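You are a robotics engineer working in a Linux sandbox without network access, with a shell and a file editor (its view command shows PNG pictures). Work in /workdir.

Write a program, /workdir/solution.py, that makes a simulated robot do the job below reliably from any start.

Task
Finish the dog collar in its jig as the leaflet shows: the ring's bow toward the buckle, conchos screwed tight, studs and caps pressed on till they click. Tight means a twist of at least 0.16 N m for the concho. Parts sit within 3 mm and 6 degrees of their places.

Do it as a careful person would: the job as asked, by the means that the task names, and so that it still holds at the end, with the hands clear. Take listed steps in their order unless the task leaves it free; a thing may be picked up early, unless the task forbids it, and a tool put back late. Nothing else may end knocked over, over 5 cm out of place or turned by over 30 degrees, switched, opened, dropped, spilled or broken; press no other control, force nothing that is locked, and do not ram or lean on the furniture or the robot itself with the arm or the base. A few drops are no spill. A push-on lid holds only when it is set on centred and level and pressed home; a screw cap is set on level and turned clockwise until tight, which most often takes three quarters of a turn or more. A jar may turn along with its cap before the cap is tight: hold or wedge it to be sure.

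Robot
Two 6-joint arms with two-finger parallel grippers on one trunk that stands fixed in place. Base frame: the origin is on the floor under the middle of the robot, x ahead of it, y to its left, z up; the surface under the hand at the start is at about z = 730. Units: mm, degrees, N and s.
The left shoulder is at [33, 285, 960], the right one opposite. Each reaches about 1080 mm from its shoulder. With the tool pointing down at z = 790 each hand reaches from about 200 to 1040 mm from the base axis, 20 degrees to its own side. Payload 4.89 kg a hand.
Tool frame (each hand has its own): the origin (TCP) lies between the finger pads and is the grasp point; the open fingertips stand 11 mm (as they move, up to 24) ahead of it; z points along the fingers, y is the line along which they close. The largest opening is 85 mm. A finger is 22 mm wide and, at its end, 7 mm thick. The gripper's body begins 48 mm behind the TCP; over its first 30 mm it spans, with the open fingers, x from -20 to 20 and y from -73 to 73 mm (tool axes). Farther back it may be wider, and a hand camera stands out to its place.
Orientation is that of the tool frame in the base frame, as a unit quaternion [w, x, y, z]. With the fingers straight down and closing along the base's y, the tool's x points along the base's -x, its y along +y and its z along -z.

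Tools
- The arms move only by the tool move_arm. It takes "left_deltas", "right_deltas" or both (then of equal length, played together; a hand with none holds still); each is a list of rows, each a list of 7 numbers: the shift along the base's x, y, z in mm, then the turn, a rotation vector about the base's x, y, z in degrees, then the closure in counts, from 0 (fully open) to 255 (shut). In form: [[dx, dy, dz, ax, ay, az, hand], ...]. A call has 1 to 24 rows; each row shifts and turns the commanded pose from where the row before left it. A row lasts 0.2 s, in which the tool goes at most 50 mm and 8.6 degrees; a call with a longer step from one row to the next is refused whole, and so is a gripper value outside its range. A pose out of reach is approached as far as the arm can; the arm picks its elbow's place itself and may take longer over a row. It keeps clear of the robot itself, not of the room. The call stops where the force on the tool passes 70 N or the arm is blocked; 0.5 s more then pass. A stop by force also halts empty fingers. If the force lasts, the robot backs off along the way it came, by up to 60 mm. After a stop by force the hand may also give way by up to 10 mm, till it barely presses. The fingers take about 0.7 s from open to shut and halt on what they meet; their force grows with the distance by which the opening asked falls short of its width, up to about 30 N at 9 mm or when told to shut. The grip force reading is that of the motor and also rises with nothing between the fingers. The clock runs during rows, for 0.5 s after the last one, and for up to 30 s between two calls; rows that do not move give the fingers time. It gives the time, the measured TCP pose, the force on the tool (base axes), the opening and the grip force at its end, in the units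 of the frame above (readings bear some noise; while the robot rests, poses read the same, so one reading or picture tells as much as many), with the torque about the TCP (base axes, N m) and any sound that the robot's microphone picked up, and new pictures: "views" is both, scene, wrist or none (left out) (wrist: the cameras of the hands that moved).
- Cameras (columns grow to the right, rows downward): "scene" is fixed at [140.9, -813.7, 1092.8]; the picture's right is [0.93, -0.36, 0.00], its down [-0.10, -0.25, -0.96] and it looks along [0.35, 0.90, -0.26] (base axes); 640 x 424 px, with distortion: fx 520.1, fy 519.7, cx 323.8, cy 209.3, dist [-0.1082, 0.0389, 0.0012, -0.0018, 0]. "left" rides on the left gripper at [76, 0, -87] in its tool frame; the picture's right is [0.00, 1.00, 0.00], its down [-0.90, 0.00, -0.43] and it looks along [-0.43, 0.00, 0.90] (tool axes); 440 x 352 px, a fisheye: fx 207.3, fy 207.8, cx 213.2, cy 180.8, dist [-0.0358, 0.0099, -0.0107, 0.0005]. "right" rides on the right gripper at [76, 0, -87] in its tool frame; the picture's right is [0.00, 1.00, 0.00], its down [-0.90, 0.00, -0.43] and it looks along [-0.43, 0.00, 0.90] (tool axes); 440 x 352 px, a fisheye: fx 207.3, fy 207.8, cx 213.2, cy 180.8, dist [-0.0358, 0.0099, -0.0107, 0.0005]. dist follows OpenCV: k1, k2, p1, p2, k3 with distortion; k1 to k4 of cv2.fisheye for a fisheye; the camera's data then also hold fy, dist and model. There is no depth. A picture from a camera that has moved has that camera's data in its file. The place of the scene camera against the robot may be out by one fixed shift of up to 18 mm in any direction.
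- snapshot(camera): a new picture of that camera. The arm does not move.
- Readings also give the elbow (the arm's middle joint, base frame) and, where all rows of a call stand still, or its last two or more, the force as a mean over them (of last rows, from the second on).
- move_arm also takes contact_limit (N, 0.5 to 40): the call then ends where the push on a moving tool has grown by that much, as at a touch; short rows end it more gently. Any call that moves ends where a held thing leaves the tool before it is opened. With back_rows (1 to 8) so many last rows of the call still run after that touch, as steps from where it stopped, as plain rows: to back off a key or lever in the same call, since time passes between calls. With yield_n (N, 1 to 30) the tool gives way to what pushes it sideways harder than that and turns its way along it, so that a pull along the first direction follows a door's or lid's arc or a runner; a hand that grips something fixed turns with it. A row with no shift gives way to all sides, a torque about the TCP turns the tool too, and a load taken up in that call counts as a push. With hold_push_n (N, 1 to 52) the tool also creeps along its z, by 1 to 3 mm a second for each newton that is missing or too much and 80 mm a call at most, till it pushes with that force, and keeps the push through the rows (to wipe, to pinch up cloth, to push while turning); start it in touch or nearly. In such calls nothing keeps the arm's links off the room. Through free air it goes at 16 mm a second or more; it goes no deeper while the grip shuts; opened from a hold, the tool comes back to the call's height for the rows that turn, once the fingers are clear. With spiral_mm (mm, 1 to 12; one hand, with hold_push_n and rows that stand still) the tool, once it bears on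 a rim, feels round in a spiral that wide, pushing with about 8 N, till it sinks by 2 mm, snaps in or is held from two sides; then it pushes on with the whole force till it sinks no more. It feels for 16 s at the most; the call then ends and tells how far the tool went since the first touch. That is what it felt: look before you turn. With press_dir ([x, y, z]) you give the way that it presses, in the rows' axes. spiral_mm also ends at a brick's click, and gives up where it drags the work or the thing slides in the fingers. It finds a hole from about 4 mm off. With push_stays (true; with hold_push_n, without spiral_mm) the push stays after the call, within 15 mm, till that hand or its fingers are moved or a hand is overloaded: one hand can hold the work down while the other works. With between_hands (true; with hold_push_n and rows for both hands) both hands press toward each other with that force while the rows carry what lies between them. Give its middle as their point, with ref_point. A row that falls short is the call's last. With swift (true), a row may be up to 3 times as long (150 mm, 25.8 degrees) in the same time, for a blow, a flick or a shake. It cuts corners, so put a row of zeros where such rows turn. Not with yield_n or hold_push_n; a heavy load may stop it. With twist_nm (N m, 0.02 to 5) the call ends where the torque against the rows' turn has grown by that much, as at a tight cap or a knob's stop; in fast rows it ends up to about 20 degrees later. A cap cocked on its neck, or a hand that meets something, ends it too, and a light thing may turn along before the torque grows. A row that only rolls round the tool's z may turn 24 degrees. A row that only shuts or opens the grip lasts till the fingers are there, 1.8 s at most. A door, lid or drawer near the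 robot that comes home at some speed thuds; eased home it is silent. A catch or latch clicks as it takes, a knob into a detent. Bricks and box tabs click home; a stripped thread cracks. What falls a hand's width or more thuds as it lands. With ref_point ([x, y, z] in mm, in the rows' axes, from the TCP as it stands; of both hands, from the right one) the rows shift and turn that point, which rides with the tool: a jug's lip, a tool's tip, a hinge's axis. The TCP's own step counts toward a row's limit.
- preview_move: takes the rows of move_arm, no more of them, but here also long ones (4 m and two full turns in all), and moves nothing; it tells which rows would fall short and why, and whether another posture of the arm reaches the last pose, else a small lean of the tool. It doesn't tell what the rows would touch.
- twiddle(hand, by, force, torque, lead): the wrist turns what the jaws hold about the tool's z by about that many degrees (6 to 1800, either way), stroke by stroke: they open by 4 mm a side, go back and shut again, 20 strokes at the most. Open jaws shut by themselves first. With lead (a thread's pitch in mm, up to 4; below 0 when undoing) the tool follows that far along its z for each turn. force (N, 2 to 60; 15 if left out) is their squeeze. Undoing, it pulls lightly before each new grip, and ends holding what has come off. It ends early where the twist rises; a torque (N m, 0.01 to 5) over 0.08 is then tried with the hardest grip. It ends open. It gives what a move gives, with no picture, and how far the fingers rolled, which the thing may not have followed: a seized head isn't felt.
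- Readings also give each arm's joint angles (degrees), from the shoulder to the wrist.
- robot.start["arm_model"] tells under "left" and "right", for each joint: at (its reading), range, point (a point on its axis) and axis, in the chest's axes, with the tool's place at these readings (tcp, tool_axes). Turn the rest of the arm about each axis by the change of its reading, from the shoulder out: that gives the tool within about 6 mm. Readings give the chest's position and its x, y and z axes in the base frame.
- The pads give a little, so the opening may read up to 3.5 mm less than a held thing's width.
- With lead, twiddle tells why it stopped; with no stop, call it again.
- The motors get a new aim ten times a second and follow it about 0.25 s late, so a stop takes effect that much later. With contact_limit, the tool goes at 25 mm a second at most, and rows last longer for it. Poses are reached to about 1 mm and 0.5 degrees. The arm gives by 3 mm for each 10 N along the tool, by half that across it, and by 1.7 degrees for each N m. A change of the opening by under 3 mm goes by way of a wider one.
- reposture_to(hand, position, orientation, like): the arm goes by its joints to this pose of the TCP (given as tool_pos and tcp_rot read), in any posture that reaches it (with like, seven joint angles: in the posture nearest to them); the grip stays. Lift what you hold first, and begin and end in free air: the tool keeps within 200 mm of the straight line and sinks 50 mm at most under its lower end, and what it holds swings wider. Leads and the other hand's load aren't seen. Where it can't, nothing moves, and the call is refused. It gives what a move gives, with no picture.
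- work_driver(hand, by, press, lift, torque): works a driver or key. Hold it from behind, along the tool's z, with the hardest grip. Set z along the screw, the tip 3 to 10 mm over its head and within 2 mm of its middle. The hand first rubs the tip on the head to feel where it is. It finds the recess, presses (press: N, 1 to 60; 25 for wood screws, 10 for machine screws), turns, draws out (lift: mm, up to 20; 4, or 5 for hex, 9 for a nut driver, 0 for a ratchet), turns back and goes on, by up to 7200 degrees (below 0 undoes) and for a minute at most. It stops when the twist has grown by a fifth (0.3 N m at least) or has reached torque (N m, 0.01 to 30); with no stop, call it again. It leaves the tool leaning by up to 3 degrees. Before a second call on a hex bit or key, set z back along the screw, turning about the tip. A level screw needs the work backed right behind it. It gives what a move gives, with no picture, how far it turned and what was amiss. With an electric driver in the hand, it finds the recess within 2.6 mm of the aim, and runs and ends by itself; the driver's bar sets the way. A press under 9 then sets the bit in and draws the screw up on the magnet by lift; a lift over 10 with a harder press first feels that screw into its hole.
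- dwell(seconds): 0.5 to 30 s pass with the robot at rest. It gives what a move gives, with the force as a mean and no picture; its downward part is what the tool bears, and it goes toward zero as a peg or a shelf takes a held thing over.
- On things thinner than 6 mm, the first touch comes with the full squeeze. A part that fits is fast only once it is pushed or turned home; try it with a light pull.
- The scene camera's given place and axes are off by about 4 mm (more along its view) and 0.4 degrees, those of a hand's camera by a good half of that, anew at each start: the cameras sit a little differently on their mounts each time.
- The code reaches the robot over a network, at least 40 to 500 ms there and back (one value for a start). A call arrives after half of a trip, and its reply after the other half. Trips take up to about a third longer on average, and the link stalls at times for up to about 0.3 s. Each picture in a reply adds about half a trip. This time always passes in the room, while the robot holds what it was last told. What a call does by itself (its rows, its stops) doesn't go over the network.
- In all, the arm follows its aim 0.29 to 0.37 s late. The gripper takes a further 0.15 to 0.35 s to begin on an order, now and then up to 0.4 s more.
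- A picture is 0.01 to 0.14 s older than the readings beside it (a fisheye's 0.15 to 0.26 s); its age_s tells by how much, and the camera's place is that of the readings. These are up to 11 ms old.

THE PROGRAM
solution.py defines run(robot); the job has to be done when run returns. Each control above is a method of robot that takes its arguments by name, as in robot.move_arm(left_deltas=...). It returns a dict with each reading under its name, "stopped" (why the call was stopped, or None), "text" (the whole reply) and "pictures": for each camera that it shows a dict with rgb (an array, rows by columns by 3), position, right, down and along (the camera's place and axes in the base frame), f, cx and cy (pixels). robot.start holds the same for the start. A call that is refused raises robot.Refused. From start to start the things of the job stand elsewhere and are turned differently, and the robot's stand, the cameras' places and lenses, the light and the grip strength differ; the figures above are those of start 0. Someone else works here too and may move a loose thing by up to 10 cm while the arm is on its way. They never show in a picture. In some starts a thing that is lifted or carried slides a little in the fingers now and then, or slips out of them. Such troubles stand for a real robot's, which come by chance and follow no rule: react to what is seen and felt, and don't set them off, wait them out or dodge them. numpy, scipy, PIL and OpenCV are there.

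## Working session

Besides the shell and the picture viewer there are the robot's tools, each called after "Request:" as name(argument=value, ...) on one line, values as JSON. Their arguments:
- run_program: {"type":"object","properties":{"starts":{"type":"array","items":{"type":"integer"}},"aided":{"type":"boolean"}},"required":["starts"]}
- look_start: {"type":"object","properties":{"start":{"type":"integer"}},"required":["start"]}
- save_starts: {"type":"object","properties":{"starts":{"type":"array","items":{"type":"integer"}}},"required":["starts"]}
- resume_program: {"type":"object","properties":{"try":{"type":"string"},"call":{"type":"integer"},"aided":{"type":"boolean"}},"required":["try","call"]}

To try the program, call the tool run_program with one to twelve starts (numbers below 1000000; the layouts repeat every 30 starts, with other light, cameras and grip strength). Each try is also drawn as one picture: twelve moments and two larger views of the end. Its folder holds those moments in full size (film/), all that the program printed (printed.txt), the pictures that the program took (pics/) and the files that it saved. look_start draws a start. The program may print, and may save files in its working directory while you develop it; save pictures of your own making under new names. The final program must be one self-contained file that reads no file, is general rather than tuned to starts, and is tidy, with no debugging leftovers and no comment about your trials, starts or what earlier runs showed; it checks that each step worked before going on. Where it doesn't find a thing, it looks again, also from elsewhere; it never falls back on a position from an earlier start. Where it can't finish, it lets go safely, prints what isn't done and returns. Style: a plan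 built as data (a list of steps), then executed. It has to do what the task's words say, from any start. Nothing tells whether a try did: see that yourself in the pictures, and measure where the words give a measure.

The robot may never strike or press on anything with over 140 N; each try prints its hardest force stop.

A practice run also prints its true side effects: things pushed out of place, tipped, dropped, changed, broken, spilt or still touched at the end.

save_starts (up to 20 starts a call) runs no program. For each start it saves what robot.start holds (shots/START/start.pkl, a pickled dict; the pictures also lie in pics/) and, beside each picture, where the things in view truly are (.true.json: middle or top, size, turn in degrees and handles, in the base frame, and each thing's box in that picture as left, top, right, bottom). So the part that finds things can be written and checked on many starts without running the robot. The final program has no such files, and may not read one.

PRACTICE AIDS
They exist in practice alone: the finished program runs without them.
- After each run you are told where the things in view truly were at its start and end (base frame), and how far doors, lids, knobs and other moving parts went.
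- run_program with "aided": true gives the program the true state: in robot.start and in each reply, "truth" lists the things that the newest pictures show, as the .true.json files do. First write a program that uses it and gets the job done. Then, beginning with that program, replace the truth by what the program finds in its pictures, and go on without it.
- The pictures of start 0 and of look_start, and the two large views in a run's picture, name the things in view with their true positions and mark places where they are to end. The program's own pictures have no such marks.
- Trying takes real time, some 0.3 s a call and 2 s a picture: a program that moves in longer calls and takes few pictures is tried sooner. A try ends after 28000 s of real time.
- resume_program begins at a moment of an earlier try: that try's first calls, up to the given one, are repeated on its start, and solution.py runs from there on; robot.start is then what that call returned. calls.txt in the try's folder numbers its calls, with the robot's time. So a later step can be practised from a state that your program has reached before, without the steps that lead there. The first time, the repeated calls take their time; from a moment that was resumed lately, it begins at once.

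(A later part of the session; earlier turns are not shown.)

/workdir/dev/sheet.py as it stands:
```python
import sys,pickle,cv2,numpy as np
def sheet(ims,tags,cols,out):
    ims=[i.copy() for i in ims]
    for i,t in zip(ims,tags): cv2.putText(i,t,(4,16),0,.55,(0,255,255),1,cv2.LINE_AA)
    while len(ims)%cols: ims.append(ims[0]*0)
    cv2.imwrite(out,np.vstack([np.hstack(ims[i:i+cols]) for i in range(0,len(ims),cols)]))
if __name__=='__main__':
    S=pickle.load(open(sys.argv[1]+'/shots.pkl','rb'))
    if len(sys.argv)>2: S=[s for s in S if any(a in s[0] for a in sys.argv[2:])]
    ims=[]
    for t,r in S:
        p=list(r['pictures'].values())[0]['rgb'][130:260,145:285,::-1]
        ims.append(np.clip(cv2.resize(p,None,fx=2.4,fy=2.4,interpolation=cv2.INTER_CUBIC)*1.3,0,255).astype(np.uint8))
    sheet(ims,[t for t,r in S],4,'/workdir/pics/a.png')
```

```bash
cd /workdir; cat runs/011_start0/printed.txt | cut -c1-190; python3 dev/sheet.py runs/011_start0 over done
```

```text
[-17.5, 16.6, 0.0, 104.9, -58.3, -90.1, 72.7] 8.8
ring at t 12.1 pos [338.8, 274.6, 776.4] F [-0.1, -0.2, 0.5] T [0.0, -0.02, 0.02] w 45.1 g 0.0  {}
ring shut t 14.4 pos [338.8, 274.6, 776.5] F [-0.15, -0.14, 0.31] T [-0.03, -0.01, 0.02] w 33.9 g 30.3  {}
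ring over t 19.1 part [-1.000e-01 -0.000e+00  7.628e+02] F [-0.1, 0.3, -0.1] T [0.03, 0.02, 0.02] w 33.9  {}
ring open t 20.6 part [0.00e+00 1.00e-01 7.62e+02] F [0.09, 0.13, 0.07] T [0.02, 0.04, 0.01] w 43.6  {}
ring up t 21.8 part [-5.000e-01  2.000e-01  7.883e+02] F [0.2, -0.5, 0.4] T [-0.01, 0.03, -0.01] w 43.6  {}
keeper at t 25.0 pos [269.9, 277.4, 781.3] F [-0.2, 0.4, -0.7] T [0.0, 0.0, -0.02] w 30.9 g 0.1  {}
keeper shut t 26.7 pos [269.9, 277.4, 781.4] F [0.06, -0.18, -0.11] T [0.0, 0.0, 0.03] w 19.8 g 29.6  {}
keeper over t 31.2 part [-4.000e-01 -4.000e-01  7.702e+02] F [1.3, 0.3, 0.5] T [-0.01, -0.01, -0.03] w 19.8  {}
keeper t 32.7 part [ 4.000e-01 -1.000e+00  7.683e+02] F [-0.08, 0.09, -0.13] T [0.0, 0.02, -0.04] w 19.8  {}
keeper t 34.2 part [ 6.00e-01 -7.00e-01  7.66e+02] F [0.29, 0.38, 1.59] T [0.0, -0.03, 0.01] w 19.8  {}
keeper t 35.6 part [1.100e+00 3.000e-01 7.642e+02] F [0.12, 0.1, -0.08] T [-0.05, 0.01, 0.02] w 19.8  {}
keeper t 37.1 part [1.000e-01 6.000e-01 7.619e+02] F [0.25, -0.25, -0.16] T [-0.02, -0.03, -0.03] w 19.8  {}
keeper t 38.6 part [-2.000e-01 -2.000e-01  7.612e+02] F [0.67, 0.06, 2.45] T [-0.02, -0.03, -0.02] w 19.8  {}
keeper open t 40.0 part [-1.000e-01 -1.000e-01  7.606e+02] F [0.19, 0.18, 1.55] T [-0.04, 0.02, 0.01] w 28.3  {}
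keeper up t 41.3 part [ 7.000e-01 -4.000e-01  7.837e+02] F [0.1, 0.1, -0.2] T [0.01, -0.03, 0.02] w 28.3  {}
cap at t 44.3 pos [339.9, 209.9, 778.6] F [0.3, -0.5, 0.0] T [-0.03, 0.0, -0.06] w 22.5 g 0.1  {}
cap shut t 45.9 pos [339.8, 209.9, 778.5] F [0.18, -0.12, 0.14] T [-0.02, 0.01, -0.04] w 11.0 g 30.0  {}
cap over t 50.2 part [1.100e+00 6.000e-01 7.704e+02] F [0.3, -0.4, -0.4] T [0.03, 0.02, 0.01] w 11.0  {}
cap t 51.7 part [  1.3   0.8 769.5] F [0.05, -0.1, -0.27] T [-0.01, 0.0, 0.02] w 11.0  {}
cap t 53.0 part [ 6.000e-01 -2.000e-01  7.685e+02] F [0.55, -0.14, 0.06] T [0.01, 0.0, -0.01] w 11.0  {}
cap t 54.2 part [ 8.000e-01 -3.000e-01  7.673e+02] F [-0.34, 0.26, -0.03] T [-0.03, 0.04, 0.0] w 11.0  {}
cap t 55.5 part [ 6.000e-01 -2.000e-01  7.664e+02] F [-0.27, 0.01, 0.1] T [0.0, 0.03, -0.02] w 11.0  {}
cap t 56.7 part [ 6.000e-01 -2.000e-01  7.654e+02] F [-0.2, -0.23, -0.01] T [-0.02, -0.02, -0.01] w 11.0  {}
cap t 58.0 part [ 6.000e-01 -1.000e-01  7.652e+02] F [-0.04, 0.33, 2.27] T [-0.02, -0.02, 0.01] w 11.0  {}
cap t 59.3 part [2.000e-01 0.000e+00 7.651e+02] F [1.4, -0.54, 5.18] T [-0.06, -0.02, 0.0] w 11.0  {}
cap t 60.5 part [2.00e-01 0.00e+00 7.65e+02] F [0.46, 0.19, 7.71] T [-0.02, -0.03, 0.02] w 11.0  {}
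cap t 61.8 part [5.000e-01 2.000e-01 7.642e+02] F [0.77, 0.14, 8.4] T [0.0, -0.04, 0.02] w 11.0  {'heard': 'snap'}
cap t 63.1 part [4.000e-01 3.000e-01 7.642e+02] F [2.73, -0.59, 10.36] T [0.03, -0.06, 0.01] w 11.0  {}
cap open t 65.0 part [5.000e-01 3.000e-01 7.642e+02] F [0.27, -0.11, 0.23] T [-0.01, -0.01, 0.02] w 20.8  {}
cap up t 66.3 part [6.000e-01 3.000e-01 7.863e+02] F [0.0, -0.4, 0.2] T [-0.01, -0.02, 0.0] w 20.8  {}
cap2 at t 70.0 pos [268.7, 203.0, 777.7] F [0.2, 0.5, -0.9] T [-0.01, -0.03, -0.01] w 22.7 g 0.0  {}
cap2 shut t 71.7 pos [269.2, 203.0, 777.7] F [1.57, -0.2, 0.19] T [0.0, -0.08, -0.01] w 11.7 g 29.8  {}
cap2 over t 76.1 part [ 3.000e-01 -1.000e+00  7.709e+02] F [-0.8, -0.6, 0.5] T [-0.04, 0.01, 0.0] w 11.7  {}
cap2 t 77.5 part [ 3.000e-01 -1.000e+00  7.699e+02] F [-0.21, 0.27, -0.2] T [-0.03, 0.01, -0.02] w 11.7  {}
cap2 t 78.7 part [4.000e-01 2.000e-01 7.678e+02] F [-0.66, -0.23, -0.02] T [0.0, 0.01, -0.02] w 11.7  {}
cap2 t 80.0 part [7.000e-01 0.000e+00 7.669e+02] F [-0.26, -0.39, 0.01] T [0.03, 0.04, -0.01] w 11.7  {}
cap2 t 81.3 part [7.000e-01 0.000e+00 7.669e+02] F [-0.46, 0.09, 0.13] T [0.0, 0.0, -0.01] w 11.7  {}
cap2 t 82.5 part [5.000e-01 1.000e-01 7.656e+02] F [-0.18, 0.03, 1.21] T [-0.01, 0.03, -0.01] w 11.7  {}
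cap2 t 83.8 part [5.000e-01 1.000e-01 7.655e+02] F [0.16, -0.27, 2.81] T [0.03, 0.01, -0.01] w 11.7  {}
cap2 t 85.1 part [4.000e-01 1.000e-01 7.654e+02] F [-0.21, -0.23, 5.23] T [-0.04, 0.01, 0.0] w 11.7  {}
cap2 t 86.4 part [0.00e+00 4.00e-01 7.65e+02] F [2.21, -0.87, 8.18] T [0.01, -0.02, -0.06] w 11.7  {}
cap2 t 87.7 part [4.000e-01 2.000e-01 7.641e+02] F [1.16, -0.37, 7.93] T [0.01, 0.01, -0.04] w 11.2  {'heard': 'snap'}
cap2 t 88.9 part [5.00e-01 3.00e-01 7.64e+02] F [-0.06, -2.24, 10.3] T [-0.02, 0.04, 0.04] w 11.2  {}
cap2 open t 90.8 part [5.000e-01 3.000e-01 7.641e+02] F [0.1, 0.02, 0.03] T [-0.03, 0.04, -0.01] w 20.8  {}
cap2 up t 92.1 part [-4.000e-01  7.000e-01  7.864e+02] F [-0.4, -0.3, 0.0] T [-0.01, 0.0, 0.0] w 20.8  {}
[-17.5, -9.5, 0.0, 133.2, 123.8, 90.1, -107.5] 99.0
cone at t 102.8 pos [340.5, 135.1, 778.0] F [0.3, 0.0, -0.6] T [-0.02, -0.03, 0.03] w 23.5 g 0.0  {}
cone shut t 104.2 pos [340.5, 135.1, 777.9] F [0.07, -0.19, 0.0] T [0.0, 0.02, -0.02] w 12.3 g 29.5  {}
cone164 over t 108.5 part [-1.10e+00 -2.00e-01  7.68e+02] F [0.0, 0.7, -0.7] T [-0.01, -0.02, -0.04] w 12.3  {}
cone t 109.8 part [-8.000e-01  1.000e-01  7.674e+02] F [-0.3, 0.11, -0.16] T [0.0, 0.03, -0.03] w 12.3  {}
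cone t 111.1 part [-8.000e-01 -1.000e-01  7.663e+02] F [0.22, 0.05, -0.2] T [0.02, -0.01, 0.04] w 12.3  {}
cone t 112.4 part [-7.000e-01  1.000e-01  7.642e+02] F [0.64, 0.22, 0.17] T [0.01, -0.04, -0.02] w 12.3  {}
cone t 113.6 part [-6.00e-01 -3.00e-01  7.64e+02] F [1.37, 2.45, 2.29] T [0.07, -0.05, -0.02] w 12.3  {}
cone t 114.9 part [-2.000e-01 -2.000e-01  7.622e+02] F [0.93, 1.34, 1.76] T [0.01, -0.02, 0.02] w 12.3  {}
cone t 116.2 part [-1.000e-01 -2.000e-01  7.621e+02] F [0.72, 0.67, 2.7] T [-0.01, 0.0, 0.01] w 12.3  {}
cone t 117.4 part [0.00e+00 1.00e-01 7.61e+02] F [0.68, 1.08, 3.03] T [0.02, 0.04, 0.01] w 12.3  {'heard': 'snap'}
cone t 118.7 part [1.00e-01 0.00e+00 7.61e+02] F [-0.86, 0.87, 5.89] T [0.0, 0.04, 0.03] w 12.3  {}
cone164 open t 120.4 part [0.000e+00 1.000e-01 7.611e+02] F [0.32, -0.01, 0.47] T [0.03, 0.02, 0.02] w 21.6  {}
cone164 up t 121.7 part [-1.000e-01 -1.000e-01  7.879e+02] F [-0.2, 0.5, -0.5] T [-0.03, 0.01, -0.03] w 21.6  {}
cone at t 124.9 pos [269.7, 136.3, 778.7] F [-0.4, 0.1, 0.4] T [0.01, -0.02, 0.01] w 23.6 g 0.0  {}
cone shut t 126.5 pos [269.8, 136.3, 778.7] F [0.19, 0.0, -0.29] T [0.0, 0.0, 0.01] w 12.4 g 29.8  {}
cone36 over t 131.2 part [ 2.000e-01 -7.000e-01  7.674e+02] F [-0.5, -1.6, 0.4] T [0.0, 0.02, 0.02] w 12.4  {}
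cone t 132.5 part [3.000e-01 2.000e-01 7.664e+02] F [0.03, 0.03, -0.01] T [0.0, 0.01, 0.01] w 12.4  {}
cone t 133.7 part [2.000e-01 3.000e-01 7.652e+02] F [0.1, 0.11, -0.08] T [0.0, -0.02, -0.04] w 12.4  {}
cone t 135.0 part [1.300e+00 6.000e-01 7.649e+02] F [-1.01, -0.8, 1.5] T [0.0, 0.0, 0.03] w 12.4  {}
cone t 136.2 part [ 8.000e-01 -1.000e-01  7.638e+02] F [-1.44, -1.35, 3.71] T [-0.06, 0.03, -0.01] w 12.4  {}
cone t 137.5 part [1.000e+00 5.000e-01 7.625e+02] F [-0.72, -0.56, 1.62] T [-0.05, 0.0, -0.01] w 12.4  {}
cone t 138.8 part [  0.8   1.3 762.5] F [0.51, -1.31, 2.4] T [-0.03, -0.01, 0.03] w 12.4  {}
cone t 140.1 part [6.000e-01 7.000e-01 7.614e+02] F [-0.52, -1.42, 2.84] T [-0.04, 0.0, -0.03] w 12.4  {'heard': 'snap'}
cone t 141.3 part [6.000e-01 7.000e-01 7.614e+02] F [-1.5, -0.2, 7.86] T [0.02, 0.02, -0.01] w 12.4  {}
cone36 open t 143.4 part [6.000e-01 7.000e-01 7.615e+02] F [-0.12, -0.3, 0.25] T [0.01, -0.08, 0.02] w 21.8  {}
cone36 up t 144.7 part [-5.000e-01  1.100e+00  7.856e+02] F [0.4, -0.3, -0.2] T [0.01, -0.02, -0.04] w 21.8  {}
cone at t 147.6 pos [339.6, 66.0, 778.3] F [0.2, 0.5, 1.1] T [0.01, 0.0, 0.0] w 23.9 g 0.1  {}
cone shut t 149.1 pos [339.6, 66.0, 778.3] F [-0.21, -0.1, -0.1] T [0.03, 0.0, 0.02] w 12.4 g 29.6  {}
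cone-36 over t 153.6 part [-3.000e-01  6.000e-01  7.669e+02] F [-0.7, -0.6, -0.2] T [0.02, -0.03, -0.02] w 12.4  {}
cone t 154.9 part [  0.8   1.9 766. ] F [-0.07, -0.22, -0.11] T [0.05, 0.03, 0.04] w 12.4  {}
cone t 156.2 part [  0.9   1.8 765. ] F [0.37, 0.11, -0.02] T [0.02, -0.03, 0.0] w 12.4  {}
cone t 157.5 part [6.000e-01 7.000e-01 7.639e+02] F [0.18, 0.02, -0.04] T [-0.01, 0.04, -0.03] w 12.4  {}
cone t 158.8 part [2.000e-01 1.500e+00 7.635e+02] F [1.02, -2.47, 1.18] T [-0.03, -0.01, 0.0] w 12.4  {}
cone t 160.2 part [3.000e-01 1.100e+00 7.621e+02] F [0.62, -1.62, 1.51] T [-0.06, -0.02, 0.01] w 12.4  {}
cone t 161.5 part [  0.   1. 762.] F [2.19, -1.77, 2.14] T [0.0, -0.07, 0.0] w 12.4  {}
cone t 162.8 part [  0.   1. 762.] F [1.87, -1.87, 1.88] T [-0.04, -0.06, -0.02] w 12.4  {}
cone t 164.0 part [4.000e-01 9.000e-01 7.609e+02] F [0.84, -1.36, 2.93] T [-0.01, -0.01, 0.03] w 12.4  {'heard': 'snap'}
cone t 165.3 part [3.000e-01 9.000e-01 7.609e+02] F [1.94, -1.2, 4.53] T [-0.02, -0.08, -0.01] w 12.4  {}
cone-36 open t 167.2 part [4.000e-01 9.000e-01 7.609e+02] F [0.23, -0.01, -0.01] T [-0.01, 0.03, 0.03] w 21.6  {}
cone-36 up t 168.5 part [  1.    1.3 786.8] F [1.0, -0.5, 0.4] T [-0.04, 0.0, 0.03] w 21.6  {}
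cone at t 171.8 pos [270.2, 66.8, 777.7] F [-0.9, -0.3, -0.9] T [0.0, 0.02, 0.0] w 23.4 g 0.0  {}
cone shut t 173.3 pos [270.2, 66.9, 777.7] F [-0.25, -0.12, 0.06] T [0.01, -0.02, 0.01] w 12.4 g 30.0  {}
cone-164 over t 178.3 part [  1.2   1.  767.3] F [0.3, 0.5, 0.0] T [-0.03, 0.0, 0.0] w 12.4  {}
cone t 179.7 part [ 3.00e+00 -2.00e-01  7.66e+02] F [-0.01, 0.19, -0.18] T [0.03, 0.02, -0.02] w 12.4  {}
cone t 180.9 part [2.100e+00 2.000e-01 7.652e+02] F [0.03, -0.33, -0.11] T [-0.01, 0.0, -0.03] w 12.4  {}
cone t 182.2 part [2.20e+00 2.00e-01 7.65e+02] F [0.19, 0.37, 2.42] T [0.02, 0.01, 0.02] w 12.4  {}
cone t 183.4 part [2.300e+00 1.000e-01 7.649e+02] F [-0.22, 0.36, 4.86] T [0.05, -0.01, 0.02] w 12.4  {}
cone t 184.7 part [ 2.500e+00 -1.000e-01  7.649e+02] F [-0.48, 0.82, 7.25] T [0.01, 0.03, 0.05] w 12.4  {}
cone t 186.0 part [ 2.800e+00 -5.000e-01  7.647e+02] F [-0.62, 1.17, 9.18] T [0.01, 0.06, -0.02] w 12.4  {}
cone t 187.2 part [  3.2  -0.9 764.7] F [-1.15, 1.44, 11.34] T [0.02, 0.04, -0.02] w 12.4  {}
cone t 188.5 part [  3.1  -0.9 764.5] F [0.28, 0.88, 12.62] T [-0.02, 0.03, -0.03] w 12.4  {}
cone t 189.8 part [  3.1  -1.  764.4] F [0.82, 0.3, 12.84] T [0.0, 0.0, 0.02] w 12.4  {}
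cone t 191.0 part [  3.3  -1.4 764.1] F [0.64, 0.94, 14.57] T [0.02, 0.05, -0.01] w 12.4  {}
cone t 192.3 part [  3.1  -1.1 764.1] F [1.12, -1.45, 14.95] T [-0.01, 0.0, 0.01] w 12.4  {}
cone t 193.6 part [  3.6  -1.3 763.4] F [-0.25, -1.06, 16.18] T [-0.02, 0.07, 0.02] w 12.4  {}
cone-164 open t 195.9 part [  3.4  -1.2 763.9] F [0.2, -0.01, 0.15] T [0.01, -0.01, 0.04] w 21.6  {}
cone-164 up t 197.3 part [ 2.600e+00 -1.000e-01  7.867e+02] F [0.5, 0.0, 0.4] T [0.01, -0.03, 0.01] w 21.6  {}
ros at t 200.7 pos [338.8, -5.4, 776.5] F [-0.5, -1.1, 0.5] T [0.0, 0.01, 0.01] w 43.5 g 0.0  {}
ros shut t 202.4 pos [339.0, -5.3, 776.6] F [0.41, -0.32, -0.02] T [0.06, -0.04, 0.0] w 33.2 g 29.6  {}
ros over t 206.8 part [ 2.000e-01 -3.000e-01  7.722e+02] F [-0.6, -0.1, -0.8] T [0.02, 0.02, 0.02] w 33.2  {}
ros t 208.3 part [ 3.000e-01 -3.000e-01  7.701e+02] F [0.22, -0.11, 0.11] T [-0.02, 0.0, 0.03] w 33.2  {}
ros t 209.9 part [ 5.000e-01 -1.000e-01  7.692e+02] F [0.11, 0.02, 0.18] T [0.0, 0.01, 0.01] w 33.2  {}
ros t 211.4 part [ 5.000e-01 -1.000e-01  7.681e+02] F [2.06, 1.97, 4.66] T [0.07, -0.07, 0.02] w 33.2  {}
ros t 212.8 part [ 6.000e-01 -1.000e-01  7.679e+02] F [-0.91, 3.95, 10.6] T [0.12, -0.02, 0.02] w 33.2  {}
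ros t 214.3 part [-4.000e-01 -6.000e-01  7.621e+02] F [0.49, 0.18, 0.08] T [-0.02, -0.01, -0.01] w 33.2  {}
ros open t 216.0 part [-4.000e-01 -6.000e-01  7.621e+02] F [0.11, -0.05, -0.01] T [-0.04, 0.0, 0.0] w 41.4  {}
ros up t 217.2 part [-1.000e+00 -3.000e-01  7.885e+02] F [0.2, 0.2, -1.4] T [0.02, 0.02, 0.01] w 41.4  {}
concho at t 220.6 pos [269.5, -4.4, 778.6] F [0.3, 0.8, -0.3] T [0.02, -0.04, 0.0] w 35.6 g 0.0  {}
concho shut t 222.1 pos [269.5, -4.4, 778.5] F [0.0, -0.04, -0.13] T [0.01, -0.02, 0.03] w 24.7 g 30.1  {}
concho over t 226.7 part [ 1.000e-01 -1.400e+00  7.713e+02] F [0.0, 0.0, -0.7] T [0.01, -0.02, -0.02] w 24.7  {}
concho t 228.0 part [ 3.000e-01 -3.000e-01  7.713e+02] F [-0.05, 0.19, -0.16] T [0.0, -0.01, -0.02] w 24.7  {}
concho t 229.3 part [ 4.000e-01 -4.000e-01  7.701e+02] F [-0.19, -0.03, -0.26] T [-0.01, 0.03, 0.0] w 24.7  {}
concho t 230.6 part [ 2.000e-01 -5.000e-01  7.689e+02] F [0.04, 0.02, -0.01] T [-0.02, -0.03, 0.01] w 24.7  {}
concho t 231.8 part [ 3.000e-01 -5.000e-01  7.678e+02] F [0.29, -0.1, -0.14] T [0.0, 0.01, 0.01] w 24.7  {}
concho t 233.1 part [ 4.000e-01 -3.000e-01  7.664e+02] F [0.21, 0.11, -1.08] T [-0.04, -0.03, -0.01] w 24.7  {}
concho t 234.4 part [ 3.000e-01 -4.000e-01  7.664e+02] F [-0.01, 0.14, -0.12] T [0.01, -0.02, -0.05] w 24.7  {}
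concho t 235.6 part [ 3.000e-01 -4.000e-01  7.664e+02] F [-0.85, 0.39, 2.54] T [-0.02, -0.08, 0.01] w 24.7  {}
concho t 236.9 part [ 4.000e-01 -4.000e-01  7.663e+02] F [-1.2, 1.04, 5.34] T [0.01, -0.09, -0.01] w 24.7  {}
```

View /workdir/pics/a.png

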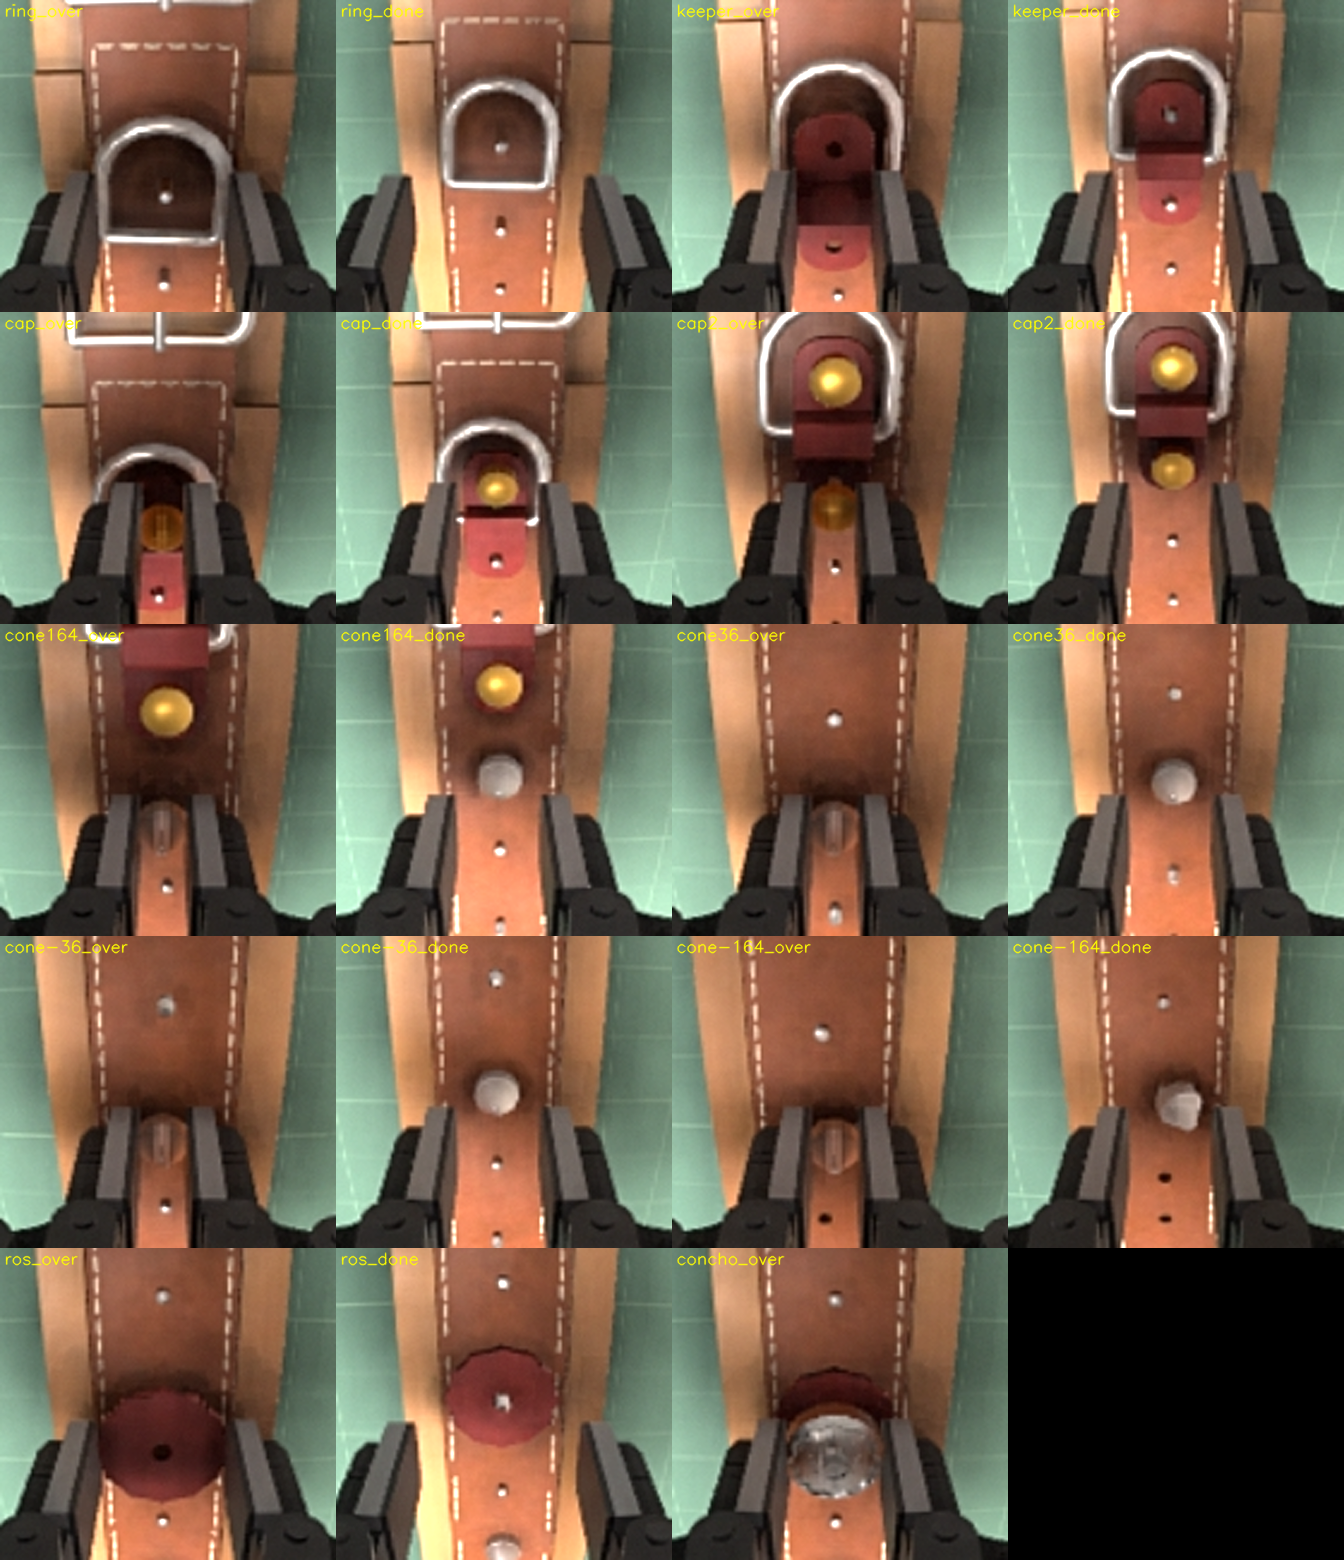

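```bash
cd /workdir; ls; ls dev runs; cat dev/base.py; cat dev/exp.py
```

```text
dev
pics
runs
shots
solution.py
start0
dev:
S0.pkl
base.py
cal0L.npy
exp.py
sheet.py
t1.py
t2.py
t3.py
t4.py
t5.py
t6.py
t7.py

runs:
002_start1
004_start0
005_start0
006_start0
007_start0
008_start0
009_start0
009_start10
010_start0
011_start0
import numpy as np, cv2, pickle
from scipy.spatial.transform import Rotation as Rot

def quat_R(q):
    return Rot.from_quat([q[1], q[2], q[3], q[0]]).as_matrix()
DOWN = np.array([[-1., 0, 0], [0, 1, 0], [0, 0, -1]])
def Rz(a): return Rot.from_euler('z', a, degrees=True).as_matrix()
def Ry(a): return Rot.from_euler('y', a, degrees=True).as_matrix()
def Rx(a): return Rot.from_euler('x', a, degrees=True).as_matrix()

class Hand:
    def __init__(s, robot, name):
        s.r = robot; s.n = name; s.last = robot.start; s.grip = 0
    @property
    def pos(s): return np.array(s.last[s.n + '_tool_pos'], float)
    @property
    def R(s): return quat_R(s.last[s.n + '_tcp_rot'])
    def rows(s, rows, **kw):
        s.last = s.r.move_arm(**{s.n + '_deltas': [[float(x) for x in r] for r in rows]}, **kw)
        return s.last
    def go(s, p, R=None, grip=None, step=45, hold=1, **kw):
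        if grip is not None: s.grip = grip
        d = np.array(p, float) - s.pos
        rv = np.zeros(3) if R is None else Rot.from_matrix(R @ s.R.T).as_rotvec(degrees=True)
        n = int(max(1, np.ceil(np.linalg.norm(d) / step), np.ceil(np.linalg.norm(rv) / 8.2)))
        rows = [[*(d / n), *(rv / n), s.grip]] * n + [[0] * 6 + [s.grip]] * hold
        while len(rows) > 24:
            s.rows(rows[:20]); rows = rows[20:]
        return s.rows(rows, **kw)
    def show(s, tag=''):
        L = s.last; n = s.n
        print(tag, 't', L['time_s'], 'pos', L[n + '_tool_pos'], 'rot', np.round(Rot.from_matrix(s.R @ DOWN.T).as_rotvec(degrees=True), 2), 'F', L[n + '_ft_force'], 'T', L[n + '_torque'], 'w', L[n + '_gripper_width'], 'g', L[n + '_grasp_force'], 'stop', L['stopped'])

def project(pic, P):
    P = np.asarray(P, float) - pic['position']
    x, y, z = P @ pic['right'], P @ pic['down'], P @ pic['along']
    k = pic['dist']
    if pic['model'] == 'fisheye':
        r = np.hypot(x, y) + 1e-12; th = np.arctan2(r, z); t2 = th * th
        d = th * (1 + t2 * (k[0] + t2 * (k[1] + t2 * (k[2] + t2 * k[3]))))
        u, v = d * x / r, d * y / r
    else:
        a, b = x / z, y / z; r2 = a * a + b * b
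        f = 1 + r2 * (k[0] + r2 * (k[1] + r2 * k[4]))
        u = a * f + 2 * k[2] * a * b + k[3] * (r2 + 2 * a * a); v = b * f + k[2] * (r2 + 2 * b * b) + 2 * k[3] * a * b
    return np.stack([pic['cx'] + pic['f'] * u, pic['cy'] + pic['fy'] * v], -1)

def ray(pic, uv):
    uv = np.asarray(uv, float); k = pic['dist']
    u = (uv[..., 0] - pic['cx']) / pic['f']; v = (uv[..., 1] - pic['cy']) / pic['fy']
    d = np.hypot(u, v) + 1e-12; th = d.copy()
    for _ in range(12):
        t2 = th * th
        th = d / (1 + t2 * (k[0] + t2 * (k[1] + t2 * (k[2] + t2 * k[3]))))
    s = np.sin(th) / d
    return (u * s)[..., None] * pic['right'] + (v * s)[..., None] * pic['down'] + np.cos(th)[..., None] * pic['along']

def on_plane(pic, uv, z):
    d = ray(pic, uv)
    return pic['position'] + d * ((z - pic['position'][2]) / d[..., 2])[..., None]

def plane_view(pic, o, eu, ev, nu, nv, interp=cv2.INTER_CUBIC):
    U, V = np.meshgrid(np.arange(nu), np.arange(nv))
    P = np.asarray(o, float) + U[..., None] * np.asarray(eu, float) + V[..., None] * np.asarray(ev, float)
    m = project(pic, P).astype(np.float32)
    return cv2.remap(pic['rgb'], m[..., 0], m[..., 1], interp)

def corrected(p,c):
    A=np.array([p['right'],p['down'],p['along']]).T
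    u,_,vt=np.linalg.svd(A); A=u@vt
    q=dict(p); q['position']=p['position']+A@c[:3]
    B=A@Rot.from_rotvec(c[3:6],degrees=True).as_matrix()
    q['right'],q['down'],q['along']=B.T
    if len(c)>6:
        q['f']=p['f']*(1+c[6]/100); q['fy']=p['fy']*(1+c[6]/100); q['cx']=p['cx']+c[7]; q['cy']=p['cy']+c[8]
    return q
CAL0L=np.array([1.11,0.04,3.98,-0.09,-0.05,0.11,0,0.5,0])

def counts(w):
    return float(np.interp(w, [0, 8.1, 18, 28, 38.6, 48.8, 58.7, 72, 85], [255, 230, 200, 170, 140, 110, 80, 40, 0]))
def tip(w):
    return 24.05 + np.sqrt(57.5 ** 2 - (w / 2 - 5.7) ** 2) - np.sqrt(57.5 ** 2 - 5.7 ** 2)
KNOWN = ('time_s', 'text', 'stopped', 'pictures', 'truth', 'chest position', 'chest axes')
def extra(L):
    return {k: v for k, v in L.items() if k not in KNOWN and not k.startswith(('left_', 'right_')) and 'joints allow' not in k}
class X(Hand):
    shots = []
    def fine(s, p, R, tol=0.3, n=6):
        s.go(p, R)
        for i in range(n):
            d = np.array(p) - s.pos
            rv = Rot.from_matrix(R @ s.R.T).as_rotvec(degrees=True)
            if np.hypot(*d[:2]) < tol and abs(d[2]) < 0.5: break
            s.rows([[*d, *(rv if np.linalg.norm(rv) > .4 else rv * 0), s.grip]])
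        return i
    def log(s, tag):
        L = s.last; n = s.n
        print(tag, 't', L['time_s'], 'pos', L[n + '_tool_pos'], 'F', L.get(n + '_mean force', L[n + '_ft_force']), 'T', L[n + '_torque'], 'w', L[n + '_gripper_width'], 'g', L[n + '_grasp_force'], (L['stopped'] or '')[:90], extra(L))
    def snap(s, tag):
        s.rows([[0] * 6 + [s.grip]], views='wrist'); s.shots.append((tag, s.last))
    def setgrip(s, g, n=2):
        s.grip = g; s.rows([[0] * 6 + [g]] * n)
    def dz(s, d, n=1, still=3, **kw):
        s.rows([[0, 0, d / n, 0, 0, 0, s.grip]] * n + [[0] * 6 + [s.grip]] * still, **kw)
    def pick(s, xy, zb, w, R, tag, gap=0.8, grip=255):
        s.go([*xy, 815], R, grip=counts(w + 10))
        i = s.fine([*xy, zb + gap + tip(w)], R); s.log(tag + ' at %d' % i); s.snap(tag + '_pre')
        s.setgrip(grip); s.log(tag + ' shut')
        s.dz(25, 3); s.log(tag + ' up'); s.snap(tag + '_held')
    def leave(s, w, tag):
        s.setgrip(counts(w + 8)); s.log(tag + ' open'); s.dz(30, 2); s.snap(tag + '_done')
XS, Y0, ZS, ZB = 434.3, -3.6, 761.5, 752.7

def quat(R):
    q = Rot.from_matrix(R).as_quat(); return [float(q[3]), *map(float, q[:3])]
class Y(X):
    """tracks the commanded pose"""
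    def __init__(s, robot, name):
        super().__init__(robot, name); s.aim = s.pos; s.k = 1; s.yaw = 0.
    def rows(s, rows, **kw):
        super().rows(rows, **kw)
        s.aim = s.aim + np.sum(rows, 0)[:3]; s.yaw += np.sum(rows, 0)[5]
        if s.last['stopped'] or 'hold_push_n' in kw:
            if 'hold_push_n' in kw: s.aim = s.pos; s.k = 1
            s.aim[2] = s.pos[2] - s.last[s.n + '_ft_force'][2] * .3
            y = Rot.from_matrix(s.R @ DOWN.T).as_euler('zyx', degrees=True)[0]
            s.yaw += (y - s.yaw + 180) % 360 - 180
        return s.last
    def to(s, p, yaw=None, grip=None, step=45, hold=1, **kw):
        if grip is not None: s.grip = grip
        d = np.array(p, float) - s.aim; a = 0 if yaw is None else yaw - s.yaw
        n = int(max(1, np.ceil(np.linalg.norm(d) / step), np.ceil(abs(a) / (8.2 if np.linalg.norm(d) > 1e-6 else 23))))
        rows = [[*(d / n), 0, 0, a / n, s.grip]] * n + [[0] * 6 + [s.grip]] * hold
        while len(rows) > 24:
            s.rows(rows[:20]); rows = rows[20:]
        s.rows(rows, **kw)
        if np.linalg.norm(s.last[s.n + '_ft_force']) < 2.5 and not s.last['stopped']:
            s.k = min(s.k + 1, 12); s.aim = s.aim + (s.pos - s.aim) / s.k
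    def posture(s, flip, yaw):
        sg = 1 if s.n == 'left' else -1
        p = [440, 400 * sg, 920]; s.to(p)
        like = [-17, 18, 0, 104, -58, -90, -17 + sg * (yaw - 180 * sg)] if flip else [-17, 0, 0, 130, 125, 90, -17 + sg * yaw]
        s.last = s.r.reposture_to(hand=s.n, position=p, orientation=quat(Rz(yaw) @ DOWN), like=like)
        s.aim = np.array(p, float); s.k = 12; s.yaw = yaw; print(s.last[s.n + '_joint angles'], s.last['time_s'])
    def pick(s, xy, zb, w, tag, gap=0.8, grip=255, off=(0, 0)):
        p = np.add(xy, off)
        s.to([*p, 805], grip=counts(w + 10))
        s.to([*p, zb + gap + tip(w)], step=10); s.log(tag + ' at')
        s.setgrip(grip); s.log(tag + ' shut')
        rel = np.array([*xy, zb]) - s.pos; rel[0] = 0
        s.to([*p, 805], step=10, views='wrist'); s.shots.append((tag + '_held', s.last))
        return rel
    def over(s, xy, zb, rel, tag):
        p = np.array([*xy, zb]) - rel
        s.to([*p[:2], 812]); s.to(p, step=10, views='wrist'); s.shots.append((tag + '_over', s.last))
        s.rel = rel; s.tgt = np.array([*xy, 0]); s.plog(tag + ' over')
    def plog(s, tag):
        L = s.last; n = s.n
        print(tag, 't', L['time_s'], 'part', np.round(s.pos + s.rel - s.tgt, 1), 'F', L.get(n + '_mean force', L[n + '_ft_force']), 'T', L[n + '_torque'], 'w', L[n + '_gripper_width'], (L['stopped'] or '')[:60], {k: v for k, v in extra(L).items() if not k.startswith('stopped')})
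    def leave(s, w, tag):
        s.setgrip(counts(w + 8)); s.plog(tag + ' open'); s.to([*s.aim[:2], 812], step=15, views='wrist'); s.shots.append((tag + '_done', s.last)); s.plog(tag + ' up')
    def press(s, tag, n=14, more=1):
        for i in range(n):
            s.dz(-1, still=2); s.plog(tag)
            if s.last.get('heard'):
                for i in range(more): s.dz(-1, still=2); s.plog(tag)
                break
```

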